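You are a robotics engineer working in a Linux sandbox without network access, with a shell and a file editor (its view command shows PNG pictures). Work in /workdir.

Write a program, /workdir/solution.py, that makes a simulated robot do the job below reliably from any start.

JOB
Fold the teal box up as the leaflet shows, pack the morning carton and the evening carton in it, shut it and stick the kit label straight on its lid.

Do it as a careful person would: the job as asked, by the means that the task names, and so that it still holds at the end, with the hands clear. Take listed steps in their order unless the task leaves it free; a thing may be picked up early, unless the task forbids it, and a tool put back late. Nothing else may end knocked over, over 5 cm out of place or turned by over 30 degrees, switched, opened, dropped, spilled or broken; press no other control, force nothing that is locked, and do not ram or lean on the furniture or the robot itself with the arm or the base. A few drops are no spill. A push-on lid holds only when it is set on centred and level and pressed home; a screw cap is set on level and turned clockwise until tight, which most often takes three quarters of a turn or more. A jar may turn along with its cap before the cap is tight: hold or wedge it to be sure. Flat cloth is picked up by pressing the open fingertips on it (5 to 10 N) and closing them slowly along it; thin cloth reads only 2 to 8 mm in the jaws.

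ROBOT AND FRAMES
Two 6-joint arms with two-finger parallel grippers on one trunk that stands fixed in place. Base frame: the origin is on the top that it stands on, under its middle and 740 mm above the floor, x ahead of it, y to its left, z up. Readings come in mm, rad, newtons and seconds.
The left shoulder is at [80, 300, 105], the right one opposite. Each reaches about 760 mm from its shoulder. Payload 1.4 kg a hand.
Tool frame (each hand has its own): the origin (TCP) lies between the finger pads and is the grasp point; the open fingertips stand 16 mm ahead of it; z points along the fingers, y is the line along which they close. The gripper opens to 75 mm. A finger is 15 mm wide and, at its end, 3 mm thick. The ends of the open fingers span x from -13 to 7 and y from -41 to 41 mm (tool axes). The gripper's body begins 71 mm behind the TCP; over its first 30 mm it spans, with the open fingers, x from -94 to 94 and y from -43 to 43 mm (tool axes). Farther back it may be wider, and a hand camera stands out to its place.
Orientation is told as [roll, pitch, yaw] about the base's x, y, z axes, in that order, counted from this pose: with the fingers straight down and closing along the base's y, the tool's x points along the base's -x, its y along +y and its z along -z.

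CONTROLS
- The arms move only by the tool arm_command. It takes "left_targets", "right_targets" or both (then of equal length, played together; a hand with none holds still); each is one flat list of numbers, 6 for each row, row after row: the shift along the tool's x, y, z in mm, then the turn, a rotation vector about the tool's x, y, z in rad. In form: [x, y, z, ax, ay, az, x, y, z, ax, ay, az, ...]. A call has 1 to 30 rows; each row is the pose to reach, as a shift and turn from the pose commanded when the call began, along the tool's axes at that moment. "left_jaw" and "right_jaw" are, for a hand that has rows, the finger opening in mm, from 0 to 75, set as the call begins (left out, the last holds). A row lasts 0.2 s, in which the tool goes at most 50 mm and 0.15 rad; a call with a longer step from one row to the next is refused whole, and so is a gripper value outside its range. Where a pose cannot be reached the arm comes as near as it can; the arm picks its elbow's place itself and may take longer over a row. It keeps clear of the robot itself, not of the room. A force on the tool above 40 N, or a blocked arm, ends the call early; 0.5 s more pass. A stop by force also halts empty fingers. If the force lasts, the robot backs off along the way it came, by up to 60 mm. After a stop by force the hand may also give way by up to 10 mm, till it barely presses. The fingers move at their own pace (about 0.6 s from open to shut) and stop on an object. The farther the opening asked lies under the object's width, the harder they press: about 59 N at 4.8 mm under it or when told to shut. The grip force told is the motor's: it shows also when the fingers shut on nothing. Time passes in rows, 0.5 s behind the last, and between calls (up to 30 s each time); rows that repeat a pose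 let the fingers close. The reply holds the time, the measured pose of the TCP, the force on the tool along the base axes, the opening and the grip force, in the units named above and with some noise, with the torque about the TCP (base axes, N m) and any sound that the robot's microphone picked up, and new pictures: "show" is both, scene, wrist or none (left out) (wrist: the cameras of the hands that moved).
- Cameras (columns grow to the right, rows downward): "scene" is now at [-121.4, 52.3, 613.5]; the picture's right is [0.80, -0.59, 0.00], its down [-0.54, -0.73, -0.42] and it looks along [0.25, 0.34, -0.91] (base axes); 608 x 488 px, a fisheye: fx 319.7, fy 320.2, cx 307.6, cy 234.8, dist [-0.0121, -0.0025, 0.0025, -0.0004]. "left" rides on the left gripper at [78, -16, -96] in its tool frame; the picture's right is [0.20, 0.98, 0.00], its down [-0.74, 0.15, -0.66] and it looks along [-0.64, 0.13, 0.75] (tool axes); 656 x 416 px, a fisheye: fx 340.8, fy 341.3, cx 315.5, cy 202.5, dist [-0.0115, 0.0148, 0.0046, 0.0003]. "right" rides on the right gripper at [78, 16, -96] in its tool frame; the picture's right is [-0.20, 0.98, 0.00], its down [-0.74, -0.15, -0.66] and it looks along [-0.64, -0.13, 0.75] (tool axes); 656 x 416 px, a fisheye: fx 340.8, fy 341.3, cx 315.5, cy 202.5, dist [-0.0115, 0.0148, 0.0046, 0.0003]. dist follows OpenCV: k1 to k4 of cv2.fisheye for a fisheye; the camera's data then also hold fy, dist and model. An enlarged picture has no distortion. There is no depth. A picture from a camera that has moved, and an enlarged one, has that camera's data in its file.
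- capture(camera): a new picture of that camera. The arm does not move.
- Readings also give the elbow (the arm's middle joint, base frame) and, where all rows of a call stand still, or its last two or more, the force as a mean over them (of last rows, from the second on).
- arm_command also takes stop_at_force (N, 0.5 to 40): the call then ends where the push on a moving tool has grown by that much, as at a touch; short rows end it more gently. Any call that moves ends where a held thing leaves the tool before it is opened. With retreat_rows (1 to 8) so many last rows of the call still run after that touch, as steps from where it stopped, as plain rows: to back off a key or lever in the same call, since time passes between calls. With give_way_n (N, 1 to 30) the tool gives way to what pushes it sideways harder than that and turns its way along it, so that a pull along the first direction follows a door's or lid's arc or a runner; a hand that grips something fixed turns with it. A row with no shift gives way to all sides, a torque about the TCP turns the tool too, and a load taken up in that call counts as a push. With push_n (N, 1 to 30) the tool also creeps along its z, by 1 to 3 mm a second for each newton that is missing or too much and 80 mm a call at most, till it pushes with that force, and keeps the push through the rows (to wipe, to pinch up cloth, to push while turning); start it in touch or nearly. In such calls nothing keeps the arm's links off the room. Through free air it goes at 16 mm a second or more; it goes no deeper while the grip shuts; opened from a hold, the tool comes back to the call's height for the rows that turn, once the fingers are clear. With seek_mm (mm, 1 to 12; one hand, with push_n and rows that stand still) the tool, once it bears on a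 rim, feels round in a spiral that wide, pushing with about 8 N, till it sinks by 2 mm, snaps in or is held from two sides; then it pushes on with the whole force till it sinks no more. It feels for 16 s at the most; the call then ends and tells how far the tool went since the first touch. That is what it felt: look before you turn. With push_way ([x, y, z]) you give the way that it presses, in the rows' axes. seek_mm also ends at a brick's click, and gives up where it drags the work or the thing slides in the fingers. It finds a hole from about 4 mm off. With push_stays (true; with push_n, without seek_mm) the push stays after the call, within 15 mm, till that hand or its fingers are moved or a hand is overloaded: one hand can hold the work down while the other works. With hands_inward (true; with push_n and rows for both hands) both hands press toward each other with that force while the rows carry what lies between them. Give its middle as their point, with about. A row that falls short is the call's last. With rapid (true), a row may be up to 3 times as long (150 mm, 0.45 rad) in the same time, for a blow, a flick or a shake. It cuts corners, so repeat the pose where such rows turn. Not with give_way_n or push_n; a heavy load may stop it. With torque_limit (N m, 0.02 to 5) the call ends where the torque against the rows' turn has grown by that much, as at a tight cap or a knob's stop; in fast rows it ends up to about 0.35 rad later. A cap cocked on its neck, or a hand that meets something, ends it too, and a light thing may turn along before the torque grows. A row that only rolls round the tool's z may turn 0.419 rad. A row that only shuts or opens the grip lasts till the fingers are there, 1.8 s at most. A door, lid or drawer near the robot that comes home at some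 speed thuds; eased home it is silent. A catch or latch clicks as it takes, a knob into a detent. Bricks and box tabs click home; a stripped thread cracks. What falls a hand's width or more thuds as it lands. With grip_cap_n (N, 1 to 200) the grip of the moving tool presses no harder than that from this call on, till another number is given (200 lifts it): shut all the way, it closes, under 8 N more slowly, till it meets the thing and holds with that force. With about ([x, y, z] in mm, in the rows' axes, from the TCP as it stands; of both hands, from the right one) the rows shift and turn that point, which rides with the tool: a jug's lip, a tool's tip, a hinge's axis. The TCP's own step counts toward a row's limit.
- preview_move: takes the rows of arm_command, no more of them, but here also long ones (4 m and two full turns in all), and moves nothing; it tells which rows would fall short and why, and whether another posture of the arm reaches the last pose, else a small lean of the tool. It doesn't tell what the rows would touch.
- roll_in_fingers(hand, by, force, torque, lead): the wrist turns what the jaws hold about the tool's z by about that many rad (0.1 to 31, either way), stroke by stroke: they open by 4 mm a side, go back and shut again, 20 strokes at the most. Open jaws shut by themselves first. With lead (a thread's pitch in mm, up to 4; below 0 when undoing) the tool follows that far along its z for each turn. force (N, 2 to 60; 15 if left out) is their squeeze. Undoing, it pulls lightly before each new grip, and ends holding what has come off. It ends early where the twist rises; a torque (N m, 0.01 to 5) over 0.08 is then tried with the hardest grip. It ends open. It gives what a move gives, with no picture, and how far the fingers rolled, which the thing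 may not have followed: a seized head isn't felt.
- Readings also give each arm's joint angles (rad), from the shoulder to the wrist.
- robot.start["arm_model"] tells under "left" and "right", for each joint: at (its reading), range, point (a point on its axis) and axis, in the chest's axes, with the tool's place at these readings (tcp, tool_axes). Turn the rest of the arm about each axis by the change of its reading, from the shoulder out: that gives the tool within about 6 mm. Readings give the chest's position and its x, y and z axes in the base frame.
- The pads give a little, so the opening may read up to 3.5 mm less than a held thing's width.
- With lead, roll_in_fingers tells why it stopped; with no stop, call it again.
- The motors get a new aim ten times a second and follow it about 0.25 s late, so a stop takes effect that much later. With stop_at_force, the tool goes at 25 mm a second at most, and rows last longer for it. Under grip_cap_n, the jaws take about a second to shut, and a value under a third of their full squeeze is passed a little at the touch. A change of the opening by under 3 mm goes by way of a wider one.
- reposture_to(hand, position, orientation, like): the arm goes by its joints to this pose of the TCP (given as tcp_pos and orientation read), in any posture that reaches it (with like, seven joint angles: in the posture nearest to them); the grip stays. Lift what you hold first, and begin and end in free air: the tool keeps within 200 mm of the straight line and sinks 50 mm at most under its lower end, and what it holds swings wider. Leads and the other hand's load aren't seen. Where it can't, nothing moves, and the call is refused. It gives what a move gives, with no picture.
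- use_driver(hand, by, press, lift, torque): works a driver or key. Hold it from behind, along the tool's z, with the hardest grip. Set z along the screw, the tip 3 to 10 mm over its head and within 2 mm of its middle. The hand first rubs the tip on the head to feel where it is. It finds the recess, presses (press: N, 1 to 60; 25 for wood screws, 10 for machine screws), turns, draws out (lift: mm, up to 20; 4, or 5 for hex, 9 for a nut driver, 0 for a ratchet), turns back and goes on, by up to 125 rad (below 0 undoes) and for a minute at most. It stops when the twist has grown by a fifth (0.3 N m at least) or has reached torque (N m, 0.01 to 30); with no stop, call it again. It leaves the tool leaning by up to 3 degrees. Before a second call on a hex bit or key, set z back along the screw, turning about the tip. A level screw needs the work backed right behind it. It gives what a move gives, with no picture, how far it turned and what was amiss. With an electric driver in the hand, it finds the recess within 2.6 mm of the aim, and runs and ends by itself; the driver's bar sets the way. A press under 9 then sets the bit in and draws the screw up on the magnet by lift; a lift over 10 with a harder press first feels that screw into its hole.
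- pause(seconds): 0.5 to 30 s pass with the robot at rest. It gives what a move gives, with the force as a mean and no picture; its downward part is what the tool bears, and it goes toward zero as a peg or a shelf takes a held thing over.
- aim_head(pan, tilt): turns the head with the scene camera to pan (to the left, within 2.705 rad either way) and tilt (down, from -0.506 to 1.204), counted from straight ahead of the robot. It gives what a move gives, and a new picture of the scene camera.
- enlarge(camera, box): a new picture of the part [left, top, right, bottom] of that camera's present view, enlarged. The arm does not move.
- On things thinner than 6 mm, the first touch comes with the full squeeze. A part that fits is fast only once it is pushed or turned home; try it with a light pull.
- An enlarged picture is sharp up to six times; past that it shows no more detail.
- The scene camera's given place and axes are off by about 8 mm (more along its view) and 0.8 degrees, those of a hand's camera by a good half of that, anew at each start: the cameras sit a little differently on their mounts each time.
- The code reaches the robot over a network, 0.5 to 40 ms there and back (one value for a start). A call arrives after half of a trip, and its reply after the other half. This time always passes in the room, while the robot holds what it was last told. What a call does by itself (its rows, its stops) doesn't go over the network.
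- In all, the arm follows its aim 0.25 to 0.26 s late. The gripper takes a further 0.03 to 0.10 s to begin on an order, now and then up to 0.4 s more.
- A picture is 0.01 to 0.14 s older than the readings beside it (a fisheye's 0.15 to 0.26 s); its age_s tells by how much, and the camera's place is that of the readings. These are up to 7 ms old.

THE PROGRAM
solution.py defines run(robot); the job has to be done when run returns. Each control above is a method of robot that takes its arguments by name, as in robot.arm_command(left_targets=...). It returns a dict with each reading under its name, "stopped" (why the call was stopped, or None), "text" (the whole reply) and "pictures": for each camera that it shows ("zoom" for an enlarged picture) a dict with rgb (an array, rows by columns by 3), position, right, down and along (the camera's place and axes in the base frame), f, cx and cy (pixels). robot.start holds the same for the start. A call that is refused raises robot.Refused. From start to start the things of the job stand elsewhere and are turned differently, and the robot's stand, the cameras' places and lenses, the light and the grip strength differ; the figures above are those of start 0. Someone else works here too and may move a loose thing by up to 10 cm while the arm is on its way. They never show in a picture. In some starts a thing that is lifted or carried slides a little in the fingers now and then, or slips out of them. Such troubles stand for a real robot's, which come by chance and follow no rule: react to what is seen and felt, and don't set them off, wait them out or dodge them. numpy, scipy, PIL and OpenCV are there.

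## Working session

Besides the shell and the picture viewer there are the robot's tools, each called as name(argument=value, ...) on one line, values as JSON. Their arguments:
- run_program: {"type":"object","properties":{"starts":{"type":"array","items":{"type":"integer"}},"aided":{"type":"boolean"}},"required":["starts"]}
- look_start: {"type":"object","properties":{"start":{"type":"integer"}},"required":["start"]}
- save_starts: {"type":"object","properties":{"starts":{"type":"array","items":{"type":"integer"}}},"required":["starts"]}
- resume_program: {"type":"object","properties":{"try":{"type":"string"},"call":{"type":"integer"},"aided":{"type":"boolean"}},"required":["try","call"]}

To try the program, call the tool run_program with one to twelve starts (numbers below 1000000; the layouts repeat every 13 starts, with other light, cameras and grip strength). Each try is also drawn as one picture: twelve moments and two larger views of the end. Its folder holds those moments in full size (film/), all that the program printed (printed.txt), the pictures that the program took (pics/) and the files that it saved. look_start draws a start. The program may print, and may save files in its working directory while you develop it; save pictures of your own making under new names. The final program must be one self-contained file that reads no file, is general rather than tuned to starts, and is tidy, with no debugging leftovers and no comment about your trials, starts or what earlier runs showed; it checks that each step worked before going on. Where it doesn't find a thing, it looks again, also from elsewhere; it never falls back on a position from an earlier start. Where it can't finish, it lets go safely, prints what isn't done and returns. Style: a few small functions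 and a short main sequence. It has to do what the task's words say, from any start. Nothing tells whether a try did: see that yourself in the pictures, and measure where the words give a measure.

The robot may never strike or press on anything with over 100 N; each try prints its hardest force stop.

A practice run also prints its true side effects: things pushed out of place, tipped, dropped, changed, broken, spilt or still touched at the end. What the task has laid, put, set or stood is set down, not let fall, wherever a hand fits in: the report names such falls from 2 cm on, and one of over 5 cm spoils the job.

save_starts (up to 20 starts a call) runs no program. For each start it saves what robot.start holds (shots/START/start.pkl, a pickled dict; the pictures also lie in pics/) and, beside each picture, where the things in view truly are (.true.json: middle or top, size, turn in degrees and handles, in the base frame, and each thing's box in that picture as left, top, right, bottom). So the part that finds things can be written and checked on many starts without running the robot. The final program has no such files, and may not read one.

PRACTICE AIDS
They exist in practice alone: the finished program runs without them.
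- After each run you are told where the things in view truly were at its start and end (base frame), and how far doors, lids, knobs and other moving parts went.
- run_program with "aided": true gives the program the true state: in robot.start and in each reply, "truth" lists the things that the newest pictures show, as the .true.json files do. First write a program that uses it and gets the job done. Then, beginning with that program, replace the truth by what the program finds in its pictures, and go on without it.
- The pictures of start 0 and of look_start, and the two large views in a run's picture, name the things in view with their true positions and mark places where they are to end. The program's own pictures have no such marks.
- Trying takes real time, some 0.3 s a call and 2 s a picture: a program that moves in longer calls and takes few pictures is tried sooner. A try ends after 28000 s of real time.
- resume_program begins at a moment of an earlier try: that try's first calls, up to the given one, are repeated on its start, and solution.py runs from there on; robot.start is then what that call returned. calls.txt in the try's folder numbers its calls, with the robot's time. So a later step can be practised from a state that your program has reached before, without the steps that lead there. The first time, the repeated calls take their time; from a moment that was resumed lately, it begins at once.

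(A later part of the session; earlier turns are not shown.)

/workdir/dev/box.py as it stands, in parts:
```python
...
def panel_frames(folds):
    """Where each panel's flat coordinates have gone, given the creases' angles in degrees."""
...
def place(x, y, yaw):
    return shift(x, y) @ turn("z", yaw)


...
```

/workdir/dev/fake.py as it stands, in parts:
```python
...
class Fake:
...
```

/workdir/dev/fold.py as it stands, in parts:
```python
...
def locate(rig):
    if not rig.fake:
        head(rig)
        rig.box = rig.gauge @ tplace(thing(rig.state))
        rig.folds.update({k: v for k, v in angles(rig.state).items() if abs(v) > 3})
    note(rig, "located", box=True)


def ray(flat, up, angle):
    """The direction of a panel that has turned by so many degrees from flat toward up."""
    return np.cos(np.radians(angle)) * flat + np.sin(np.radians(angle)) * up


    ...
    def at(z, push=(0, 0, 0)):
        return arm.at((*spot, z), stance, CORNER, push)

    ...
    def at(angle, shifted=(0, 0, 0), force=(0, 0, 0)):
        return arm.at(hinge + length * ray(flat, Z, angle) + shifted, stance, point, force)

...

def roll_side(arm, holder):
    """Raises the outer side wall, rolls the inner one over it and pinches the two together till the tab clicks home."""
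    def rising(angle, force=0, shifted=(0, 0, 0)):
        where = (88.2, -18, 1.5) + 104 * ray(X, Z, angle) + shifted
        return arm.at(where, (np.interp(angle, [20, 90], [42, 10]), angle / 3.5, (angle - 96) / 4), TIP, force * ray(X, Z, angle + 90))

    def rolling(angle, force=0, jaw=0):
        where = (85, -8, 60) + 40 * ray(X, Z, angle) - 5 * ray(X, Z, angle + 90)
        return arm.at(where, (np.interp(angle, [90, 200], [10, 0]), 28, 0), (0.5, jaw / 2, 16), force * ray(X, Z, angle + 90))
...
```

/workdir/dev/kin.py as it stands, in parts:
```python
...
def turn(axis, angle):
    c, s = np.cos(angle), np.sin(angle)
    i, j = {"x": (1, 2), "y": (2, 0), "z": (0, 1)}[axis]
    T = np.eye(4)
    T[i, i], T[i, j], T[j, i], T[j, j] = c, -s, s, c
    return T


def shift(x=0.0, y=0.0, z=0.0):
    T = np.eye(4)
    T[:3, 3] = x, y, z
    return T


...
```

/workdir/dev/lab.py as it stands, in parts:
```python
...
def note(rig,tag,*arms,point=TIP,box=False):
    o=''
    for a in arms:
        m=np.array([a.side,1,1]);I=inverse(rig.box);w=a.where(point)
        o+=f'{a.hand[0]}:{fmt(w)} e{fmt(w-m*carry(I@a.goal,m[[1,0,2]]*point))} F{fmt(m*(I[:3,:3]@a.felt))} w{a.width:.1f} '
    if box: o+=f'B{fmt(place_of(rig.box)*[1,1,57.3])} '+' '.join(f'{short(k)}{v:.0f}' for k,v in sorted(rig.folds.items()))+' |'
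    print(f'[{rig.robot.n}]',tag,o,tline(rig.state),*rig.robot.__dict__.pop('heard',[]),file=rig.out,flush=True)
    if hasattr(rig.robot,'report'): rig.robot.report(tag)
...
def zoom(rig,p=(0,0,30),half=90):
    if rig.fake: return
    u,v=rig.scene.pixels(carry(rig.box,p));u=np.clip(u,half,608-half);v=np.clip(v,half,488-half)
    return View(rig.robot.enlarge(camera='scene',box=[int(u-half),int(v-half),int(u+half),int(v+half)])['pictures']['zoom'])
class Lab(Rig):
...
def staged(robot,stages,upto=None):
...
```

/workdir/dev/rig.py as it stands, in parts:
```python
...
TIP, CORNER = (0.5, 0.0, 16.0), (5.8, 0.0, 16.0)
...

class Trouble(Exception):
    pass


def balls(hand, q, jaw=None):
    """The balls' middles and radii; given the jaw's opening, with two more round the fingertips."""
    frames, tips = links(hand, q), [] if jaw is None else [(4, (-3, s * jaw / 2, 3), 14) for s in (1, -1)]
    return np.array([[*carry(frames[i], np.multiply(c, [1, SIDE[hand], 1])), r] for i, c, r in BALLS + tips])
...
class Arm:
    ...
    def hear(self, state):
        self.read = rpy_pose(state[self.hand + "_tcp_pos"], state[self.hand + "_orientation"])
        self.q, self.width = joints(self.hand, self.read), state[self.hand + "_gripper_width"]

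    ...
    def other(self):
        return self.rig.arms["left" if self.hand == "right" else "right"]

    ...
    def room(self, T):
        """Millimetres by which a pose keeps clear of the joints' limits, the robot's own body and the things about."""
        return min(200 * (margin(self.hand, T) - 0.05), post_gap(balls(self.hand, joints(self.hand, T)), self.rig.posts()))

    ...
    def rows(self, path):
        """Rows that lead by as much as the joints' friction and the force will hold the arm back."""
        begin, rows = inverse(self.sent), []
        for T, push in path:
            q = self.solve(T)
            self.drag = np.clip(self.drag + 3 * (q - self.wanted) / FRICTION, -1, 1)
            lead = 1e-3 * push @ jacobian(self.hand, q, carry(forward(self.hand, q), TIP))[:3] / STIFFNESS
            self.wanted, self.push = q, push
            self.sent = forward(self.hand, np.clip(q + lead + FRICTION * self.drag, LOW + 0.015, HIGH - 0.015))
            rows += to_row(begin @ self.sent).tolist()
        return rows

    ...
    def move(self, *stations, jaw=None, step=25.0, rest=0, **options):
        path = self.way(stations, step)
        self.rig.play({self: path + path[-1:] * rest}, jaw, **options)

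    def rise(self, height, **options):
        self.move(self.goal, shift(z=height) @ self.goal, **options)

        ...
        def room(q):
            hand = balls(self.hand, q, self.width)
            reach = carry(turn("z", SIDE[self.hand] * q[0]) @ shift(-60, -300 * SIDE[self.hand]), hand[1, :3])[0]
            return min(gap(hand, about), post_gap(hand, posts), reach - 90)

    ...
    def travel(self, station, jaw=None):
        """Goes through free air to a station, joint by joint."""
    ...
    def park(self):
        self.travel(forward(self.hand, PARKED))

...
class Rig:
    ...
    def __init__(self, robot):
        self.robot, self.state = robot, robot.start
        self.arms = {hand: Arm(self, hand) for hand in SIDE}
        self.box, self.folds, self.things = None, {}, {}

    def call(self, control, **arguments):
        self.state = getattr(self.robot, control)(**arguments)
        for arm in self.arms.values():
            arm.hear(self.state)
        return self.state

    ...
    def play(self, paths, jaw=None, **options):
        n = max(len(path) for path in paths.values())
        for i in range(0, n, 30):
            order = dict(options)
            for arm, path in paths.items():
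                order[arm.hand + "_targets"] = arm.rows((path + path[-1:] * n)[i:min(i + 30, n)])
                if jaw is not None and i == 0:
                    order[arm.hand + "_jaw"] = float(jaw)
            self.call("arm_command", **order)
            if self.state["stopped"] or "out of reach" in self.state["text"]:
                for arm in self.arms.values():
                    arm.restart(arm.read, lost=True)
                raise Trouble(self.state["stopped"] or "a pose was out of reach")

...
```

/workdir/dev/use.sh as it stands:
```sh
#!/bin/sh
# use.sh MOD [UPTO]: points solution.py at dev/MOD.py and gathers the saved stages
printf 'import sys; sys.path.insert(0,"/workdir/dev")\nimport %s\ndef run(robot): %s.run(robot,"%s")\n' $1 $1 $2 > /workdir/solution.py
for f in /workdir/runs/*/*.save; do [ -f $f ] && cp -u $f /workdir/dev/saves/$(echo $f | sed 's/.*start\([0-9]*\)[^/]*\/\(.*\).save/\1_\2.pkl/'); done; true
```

View /workdir/pics/m.png

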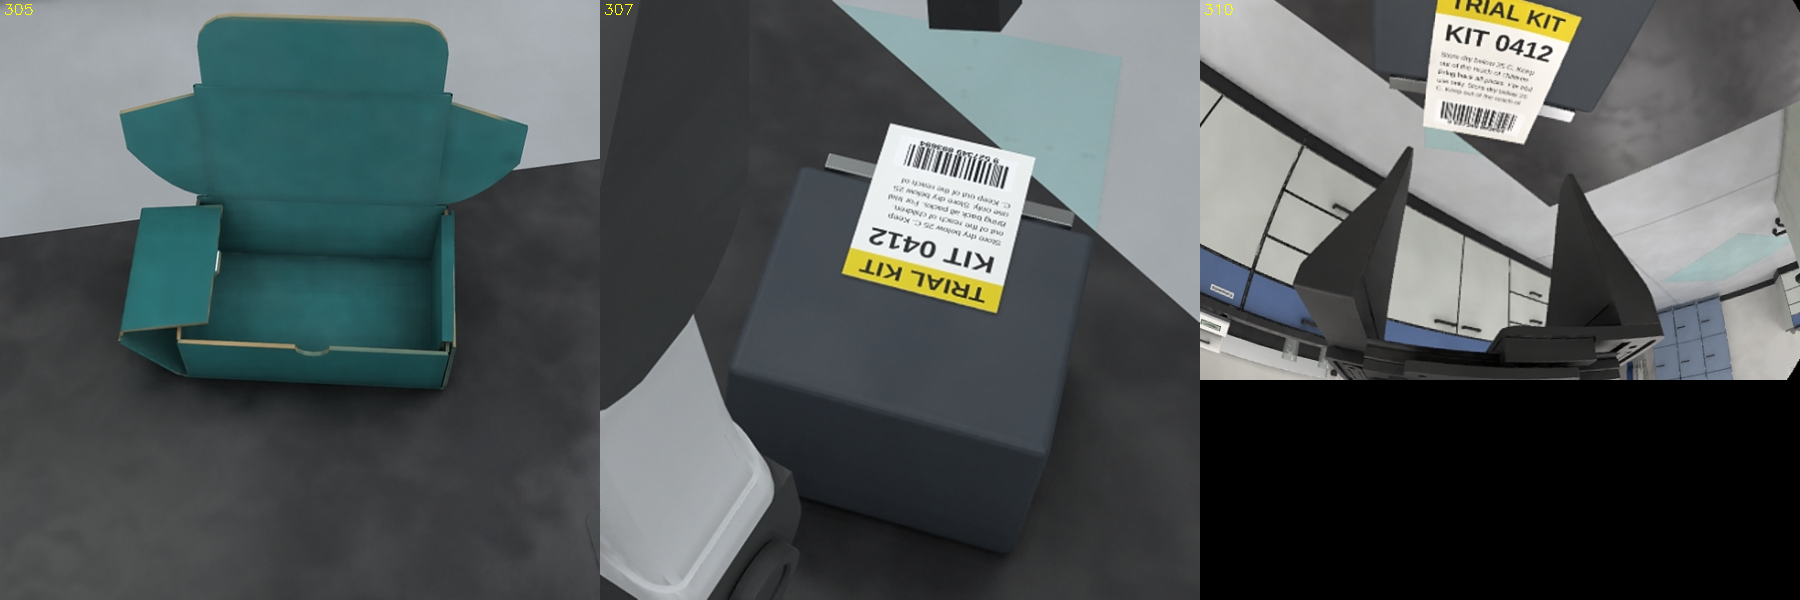

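```bash
cd /workdir/dev; python3 - <<'E'
s=open('rig.py').read()
s=s.replace("self.box, self.folds, self.things = None, {}, {}","self.box, self.folds, self.things, self.clicked = None, {}, {}, False")
s=s.replace("""        for arm in self.arms.values():
            arm.hear(self.state)
""","""        self.clicked |= "click" in self.state["text"]
        for arm in self.arms.values():
            arm.hear(self.state)
""")
s=s.replace('''class Trouble(Exception):
    pass
''','''class Trouble(Exception):
    pass


class Slip(Trouble):
    pass
''')
s=s.replace('''                raise Trouble(self.state["stopped"] or "a pose was out of reach")''','''                why = self.state["stopped"] or "a pose was out of reach"
                raise Slip(why) if "left the tool" in why else Trouble(why)''')
open('rig.py','w').write(s)
s=open('fold.py').read()
s=s[:s.index("def roll_side")].rstrip()+'\n'
open('fold.py','w').write(s)
E
cat > side.py <<'E'
from fold import *

BLADE = (-9.4, -6.5, -11.3)


def on_side(arm, above=0, force=0, box=None):
    return arm.at((85, 12, 26 + above), (0, 50, 0), TIP, -force * Z, box)


def grip_side(arm):
    arm.travel(on_side(arm, 60), jaw=34)
    arm.move(on_side(arm), step=14)
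    arm.move(on_side(arm), jaw=0, rest=5, grip_cap_n=45)
    arm.move(on_side(arm, force=8))
    note(arm.rig, "clamped", arm)  # dev


def release_side(arm):
    arm.move(on_side(arm))
    arm.move(on_side(arm), jaw=30, rest=2)
    arm.move(on_side(arm, 60))


def behind_side(arm, angle, force=0, shifted=(0, 0, 0)):
    where = (88.2, -26, 1.5) + 104 * ray(X, Z, angle) + shifted
    return arm.at(where, (np.interp(angle, [20, 90], [42, 10]), angle / 3.5, (angle - 96) / 4), TIP, force * ray(X, Z, angle + 90))


def astride(arm, depth, lean, jaw, push=(-1.5, 0, 0), angle=90):
    """The outer fingertip against the outer wall, so far below its top."""
    where = (89.7, -8, 1.5) + (59 - depth) * ray(X, Z, angle)
    return arm.at(where, (lean, 28, 0), (0.5, -jaw / 2, 16), push)


def roll_over(arm):
    """Pushes the outer wall upright and the inner one over its top, and ends with the fingers astride them."""
    def rolling(angle, jaw=0):
        way = ray(X, Z, angle + 90)
        return arm.at((88, -8, 60.6) + 46 * ray(X, Z, angle) - 4 * way, (12, 28, 0), (0.5, jaw / 2, 16), 1.4 * way - 0.3 * X)

    if arm.rig.folds.get(arm.hand + " inner", 0) < 30:
        arm.travel(behind_side(arm, 25, shifted=35 * X + 30 * Z), jaw=1)
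        arm.move(*[behind_side(arm, angle, 0.7) for angle in np.linspace(25, 90, 8)])
        arm.move(*[rolling(angle) for angle in range(95, 150, 6)])
        arm.move(rolling(155, 20), rolling(160, 45), *[rolling(angle, 60) for angle in range(165, 190, 4)], jaw=60)
    else:
        arm.travel(astride(arm, -45, 45, 75, (0, 0, 0), 32), jaw=75)
        arm.move(*[astride(arm, 13, np.interp(angle, [45, 90], [45, 12]), 75, -0.5 * X, angle) for angle in range(30, 91, 10)])
    arm.move(astride(arm, 13, 12, 46), astride(arm, 15, 12, 46), astride(arm, 18, 12, 46), jaw=46, rest=2)
    arm.rig.call("pause", seconds=9)
    note(arm.rig, "rolled", arm)  # dev


def seat_tab(arm):
    """Squeezes the two walls lightly and strokes down them, which sinks the tab into its slot, then presses it home."""
    def stroke(depth, force):
        return arm.at((85, -28 + 0.53 * depth, 60.6 - depth), (0, 28, 0), TIP, (0, 0.3 * force, -force))

    def on_top(height, force=0):
        return arm.at((80.5, -5, height), (66, 25, 0), (-4, -4.3, 2), (0.1 * force, 0, -force))

    rig = arm.rig
    rig.clicked = False
    rig.folds.update({f"{arm.hand} {panel}": 90 for panel in ("outer", "top", "inner")})
    arm.move(astride(arm, 26, 4, 46), astride(arm, 38, -3, 46, (-1, 0, -4)), step=8)
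    for _ in range(3):
        try:
            arm.move(astride(arm, 38, -3, 36, (-0.5, 0, -2)), jaw=36, grip_cap_n=200)
            arm.move(*[astride(arm, 38, -2, jaw, -2 * Z) for jaw in (28, 20, 12)], *[stroke(38, force) for force in (2, 3, 5)],
                     *[stroke(depth, 7) for depth in range(41, 53, 2)], stroke(51, 4), jaw=8.9, grip_cap_n=25)
        except Slip:
            arm.other.move(arm.other.last)
        note(rig, "stroked", arm)  # dev
        if rig.clicked:
            break
    arm.move(stroke(48, 0), jaw=30, rest=1)
    arm.rise(70)
    arm.travel(on_top(85), jaw=1)
    arm.move(on_top(70), on_top(63, 2), on_top(62, 14), step=5, rest=4)
    note(rig, "pressed", arm)  # dev
    arm.move(on_top(63), on_top(85))
    if not rig.clicked:
        raise Trouble(f"the {arm.hand} tab did not click into its slot")
E
python3 - <<'E'
s=open('/workdir/dev/rig.py').read()
s=s.replace("            self.wanted, self.push = q, push\n","            self.wanted, self.push, self.last = q, push, (T, push)\n")
open('/workdir/dev/rig.py','w').write(s)
E
cat > e7.py <<'E'
from side import *
from lab import *
def again(rig):
    arm,holder=rig.arms['left'],rig.arms['right'];rig.folds.update({'left outer':52,'left top':53,'left inner':64})
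    grip_side(holder);locate(rig);roll_over(arm);seat_tab(arm);arm.park();release_side(holder);holder.park();locate(rig);zoom(rig)
def run(robot,upto=None): staged(robot,[('pack',again),('pack2',0)],upto)
E
BOX=1 AT='(264,-60,-102.6)' FOLDS="{'front':85,'back':85,'right outer':90,'right top':90,'right inner':90,'left front ear':85,'left back ear':85,'right front ear':90,'right back ear':90}" TF=e7:again python3 fake.py tf 10; sh use.sh e7 pack2
```

```text
10 [8] clamped: Rf+/right inner -4.5, Rf-/right outer -4.1, Rf+/right top -3, Rf-/right top -2.6, Rf+/right front ear -0.9, Rf-/right front ear -0.9
10 [12] rolled: Lf+/left inner 1.4
10 [15] stroked: Lf+/left top -8.8, Lf+/left outer -6.3, Lf+/left front ear -6.2, Lf+/left inner -3.5, Lf+/left back ear -0.5, Lf-/left inner -0, Lf-/left top 1.4
10 [17] stroked: Lf+/left top -8.8, Lf+/left outer -6.3, Lf+/left front ear -6.2, Lf+/left inner -3.5, Lf+/left back ear -0.5, Lf-/left inner -0, Lf-/left top 1.4
10 [19] stroked: Lf+/left top -8.8, Lf+/left outer -6.3, Lf+/left front ear -6.2, Lf+/left inner -3.5, Lf+/left back ear -0.5, Lf-/left inner -0, Lf-/left top 1.4
10 [24] pressed: Lf+/left top 0.5, Lf+/left outer 1.9
TROUBLE the left tab did not click into its slot
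10 [25] end: Lf+/left top 0.7
10 calls 25 time 61 box [264.  -60.   -1.8]
```

resume_program(try="049_start10", call=305, aided=true)

```text
start 10: the program ran to its end; ended at 716 s after 13 calls; force stops 0; side effects: tk box is still touched; tk box right side is still touched; tk box right inner is still touched; tk box left side is still touched; tk box left inner is still touched; picture: runs/050_start10/film.png
truly, at the start (base frame, mm): teal box middle [262.0, -20.0, 2.0], turned 93.0 degrees; morning carton middle [205.0, -449.0, 9.0], turned 78.0 degrees; teal box inside top [258.0, -20.0, 3.0], turned 93.0 degrees; evening carton middle [261.0, -321.0, 9.0], turned 141.0 degrees; kit label middle [266.0, 375.0, 75.0], turned 127.0 degrees; label feeder middle [234.0, 351.0, 38.0], turned 127.0 degrees; teal box left inner wall middle [273.0, -202.0, 2.0], turned to -0.0 degrees (shut 90.0, open 0.0); teal box left wall top middle [271.0, -170.0, 2.0], turned to -0.0 degrees (shut 90.0, open 0.0); teal box left front ear middle [348.0, -122.0, 2.0], turned to -0.0 degrees (shut 90.0, open 0.0); teal box right inner wall middle [251.0, 163.0, 2.0], turned to -0.0 degrees (shut 90.0, open 0.0); teal box left outer wall middle [269.0, -138.0, 2.0], turned to -0.0 degrees (shut 90.0, open 0.0); teal box right front ear middle [335.0, 92.0, 2.0], turned to -0.0 degrees (shut 90.0, open 0.0); teal box right wall top middle [253.0, 131.0, 2.0], turned to -0.0 degrees (shut 90.0, open 0.0); teal box right outer wall middle [255.0, 98.0, 2.0], turned to -0.0 degrees (shut 90.0, open 0.0); teal box left back ear middle [189.0, -132.0, 2.0], turned to 0.0 degrees (shut 90.0, open 0.0); teal box front wall middle [342.0, -15.0, 2.0], turned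 to 0.0 degrees (shut 90.0, open 0.0)
truly, at the end (base frame, mm): teal box middle [262.0, -59.0, 2.0], turned -102.0 degrees; morning carton middle [205.0, -449.0, 9.0], turned 78.0 degrees; teal box inside top [266.0, -59.0, 3.0], turned -102.0 degrees; evening carton middle [261.0, -321.0, 9.0], turned 141.0 degrees; kit label middle [266.0, 375.0, 75.0], turned 127.0 degrees; teal box right inner wall middle [246.0, -139.0, 31.0], turned to 86.9 degrees (shut 90.0, open 0.0); teal box right outer wall middle [244.0, -145.0, 31.0], turned to 90.0 degrees (shut 90.0, open 0.0); teal box left outer wall middle [281.0, 28.0, 31.0], turned to 89.5 degrees (shut 90.0, open 0.0); teal box left inner wall middle [279.0, 21.0, 33.0], turned to 99.0 degrees (shut 90.0, open 0.0); teal box left front ear middle [249.0, 31.0, 32.0], turned to 89.4 degrees (shut 90.0, open 0.0); teal box right wall top middle [245.0, -142.0, 60.0], turned to 93.6 degrees (shut 90.0, open 0.0); teal box right front ear middle [214.0, -135.0, 32.0], turned to 89.5 degrees (shut 90.0, open 0.0); teal box right back ear middle [276.0, -148.0, 31.0], turned to 89.5 degrees (shut 90.0, open 0.0); teal box left wall top middle [280.0, 25.0, 61.0], turned to 80.2 degrees (shut 90.0, open 0.0); teal box left back ear middle [311.0, 18.0, 31.0], turned to 89.4 degrees (shut 90.0, open 0.0); teal box front wall middle [209.0, -47.0, 31.0], turned to 84.5 degrees (shut 90.0, open 0.0)
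truly, parts that move: teal box left inner wall turns from 90 (shut) to 0 (open) degrees: -0 at the start, -0 to 109.1 on the way, 99 at the end; teal box left wall top turns from 90 (shut) to 0 (open) degrees: -0 at the start, -0 to 95.4 on the way, 80.2 at the end; teal box left front ear turns from 90 (shut) to 0 (open) degrees: -0 at the start, -0 to 91.1 on the way, 89.4 at the end; teal box right inner wall turns from 90 (shut) to 0 (open) degrees: -0 at the start, -0 to 87 on the way, 86.9 at the end; teal box left outer wall turns from 90 (shut) to 0 (open) degrees: -0 at the start, -0 to 90.5 on the way, 89.5 at the end; teal box right front ear turns from 90 (shut) to 0 (open) degrees: -0 at the start, -0 to 89.7 on the way, 89.5 at the end; teal box right wall top turns from 90 (shut) to 0 (open) degrees: -0 at the start, -0 to 95.1 on the way, 93.6 at the end; teal box right outer wall turns from 90 (shut) to 0 (open) degrees: -0 at the start, -0 to 90.2 on the way, 90 at the end
```

```bash
cd /workdir/dev; cut -c1-260 ../runs/050*/out.txt; cat > t7.py <<'E'
from fake import *
from side import *
from lab import *
os.makedirs('/tmp/fake_start10',exist_ok=True);os.chdir('/tmp/fake_start10')
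rig=Lab(Fake(10));H,W=rig.arms['right'],rig.arms['left']
def tuck(arm,K,out,spin,L=0):
    P=panel_frames({'back':85,'lid':L,'tuck':K})['tuck']@shift(0,210,1.5)@turn('x',-np.pi/2)
    return arm.at((55,0,28),(out,0,spin),TIP,box=rig.box@P)[0]
for out,spin in ((50,90),(65,90),(80,90),(50,-90),(75,-90)):
  print(out,spin)
  for y in (-200,-100,0,100,200):
    o=''
    for yaw in (-120,-105,-90,-75,-60):
        rig.box=place(255,y,np.radians(yaw));Ks=np.arange(0,131,10);m=[W.room(tuck(W,K,out,spin))>5 for K in Ks]
        o+=' | '+''.join('#' if v else '.' for v in m)+('H' if H.room(on_side(H)[0])>2 else ' ')
    print(f'{y:4d}',o)
E
python3 t7.py
```

```text
=== call 305 t=681.8 next: pack
[309] clamped r:(86.1 12.9 24.8) e(1.1 0.9 -1.2) F(0.3 0.5 -8.2) w8.4  box[263,-58,2]-102/0 B85 F85 lBE88 lFE86 rBE90 rFE89 rI87 rO90 rT94
[310] located B(264.4 -61.1 -102.6) B85 F85 lBE88 lFE86 lI64 lO52 lT53 rBE90 rFE89 rI87 rO90 rT94 | box[263,-58,2]-102/0 B85 F85 lBE88 lFE86 rBE90 rFE89 rI87 rO90 rT94
[314] rolled l:(68.8 -8.0 45.6) e(1.6 0.0 -1.7) F(-1.2 -0.4 0.7) w46.6  box[262,-58,2]-102/0 F84 lBE89 lFE89 lI63 lO89 lT53 rBE90 rFE90 rI87 rO90 rT94
FAILED Slip('stopped in row 3 (left hand): the held thing left the tool; the commanded pose is now the measured one') ['again:5', 'seat_tab:72', 'move:128', 'play:221']
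[318] then l:(84.2 -6.1 5.7) e(0.0 0.0 0.0) F(-0.0 0.0 0.0) w17.6 r:(86.1 11.3 23.6) e(0.0 0.0 0.0) F(0.0 0.0 0.0) w8.4  box[262,-59,2]-102/0 F84 lBE89 lFE89 lI99 lO90 lT80 rBE90 rFE90 rI87 rO90 rT94 <317:heard: click> <317:stopped in row 14 (left hand): the h
=== call 318 t=716.0 next: fail
50 90
-200  | ..#########...  | .##########...  | ###########...  | ###########...  | ########......H
-100  | .##########...H | ###########...H | ###########...H | ###########...  | ########......H
   0  | ..#######.....  | #########.....H | #########.....H | #########.....H | ##########....H
 100  | ..............  | ..#######.....H | ########......H | ########......H | ########......H
 200  | ..............  | ..............H | ..............H | ..######......H | .######.......H
65 90
-200  | .###########..  | ############..  | ###########...  | ###########...  | ########......H
-100  | .##########...H | ###########...H | ###########...H | ###########...  | ###########...H
   0  | ..########....  | #########.....H | ########......H | ########......H | ########......H
 100  | ..............  | ..............H | .#######......H | #######.......H | #######.......H
 200  | ..............  | ..............H | ..............H | ..............H | ...##.........H
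80 90
-200  | #############.  | #############.  | ############..  | ############..  | ############..H
-100  | ###########...H | ###########...H | ###########...H | #########.#...  | ###########...H
   0  | ..............  | ###########...H | #######.......H | #######.......H | #######.......H
 100  | ..............  | ..............H | ..............H | ######........H | ######........H
 200  | ..............  | ..............H | ..............H | ..............H | ..............H
50 -90
-200  | .###########..  | ......######..  | .......####...  | ........###...  | .........##...H
-100  | .##########...H | ...########...H | .......####...H | ........#.#...  | .........##...H
   0  | .##########...  | ###########...H | ...#####......H | .......#......H | ..............H
 100  | ...#######....  | ..########....H | ########......H | ######........H | ..............H
 200  | ..............  | .....###......H | ...######.....H | ..#######.....H | .#####........H
75 -90
-200  | .....#########  | .......#######  | .......#######  | ........#####.  | ........#####.H
-100  | ############..H | ......######..H | .......#####..H | .......#####..  | ..............H
   0  | ...#####......  | ###########...H | .....######...H | ..............H | ..............H
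 100  | ..............  | ..............H | .#######......H | #######.......H | ..............H
 200  | ..............  | ..............H | ..............H | ..............H | ..............H
```

```bash
cd /workdir; ls dev; wc -l dev/*.py
```

```text
__pycache__
ana.py
box.py
cal.py
cal_10.pkl
cal_23.pkl
calls.py
e1.py
e2.py
e3.py
e4.py
e5.py
e6.py
e7.py
fake.py
fold.py
geo.py
kin.py
lab.py
lay.py
main.py
mont.py
old
rig.py
rig0.py
saves
see.py
show.py
side.py
t1.py
t2.py
t3.py
t4.py
t5.py
t6.py
t7.py
tf.py
use.sh
   40 dev/ana.py
   69 dev/box.py
   55 dev/cal.py
    7 dev/calls.py
   15 dev/e1.py
   31 dev/e2.py
   43 dev/e3.py
   64 dev/e4.py
   34 dev/e5.py
   30 dev/e6.py
    6 dev/e7.py
   72 dev/fake.py
  195 dev/fold.py
   56 dev/geo.py
  117 dev/kin.py
   71 dev/lab.py
  136 dev/lay.py
   11 dev/main.py
   26 dev/mont.py
  224 dev/rig.py
   28 dev/rig0.py
  145 dev/see.py
    6 dev/show.py
   83 dev/side.py
   20 dev/t1.py
   19 dev/t2.py
   15 dev/t3.py
   17 dev/t4.py
   23 dev/t5.py
   17 dev/t6.py
   16 dev/t7.py
   10 dev/tf.py
 1701 total
```

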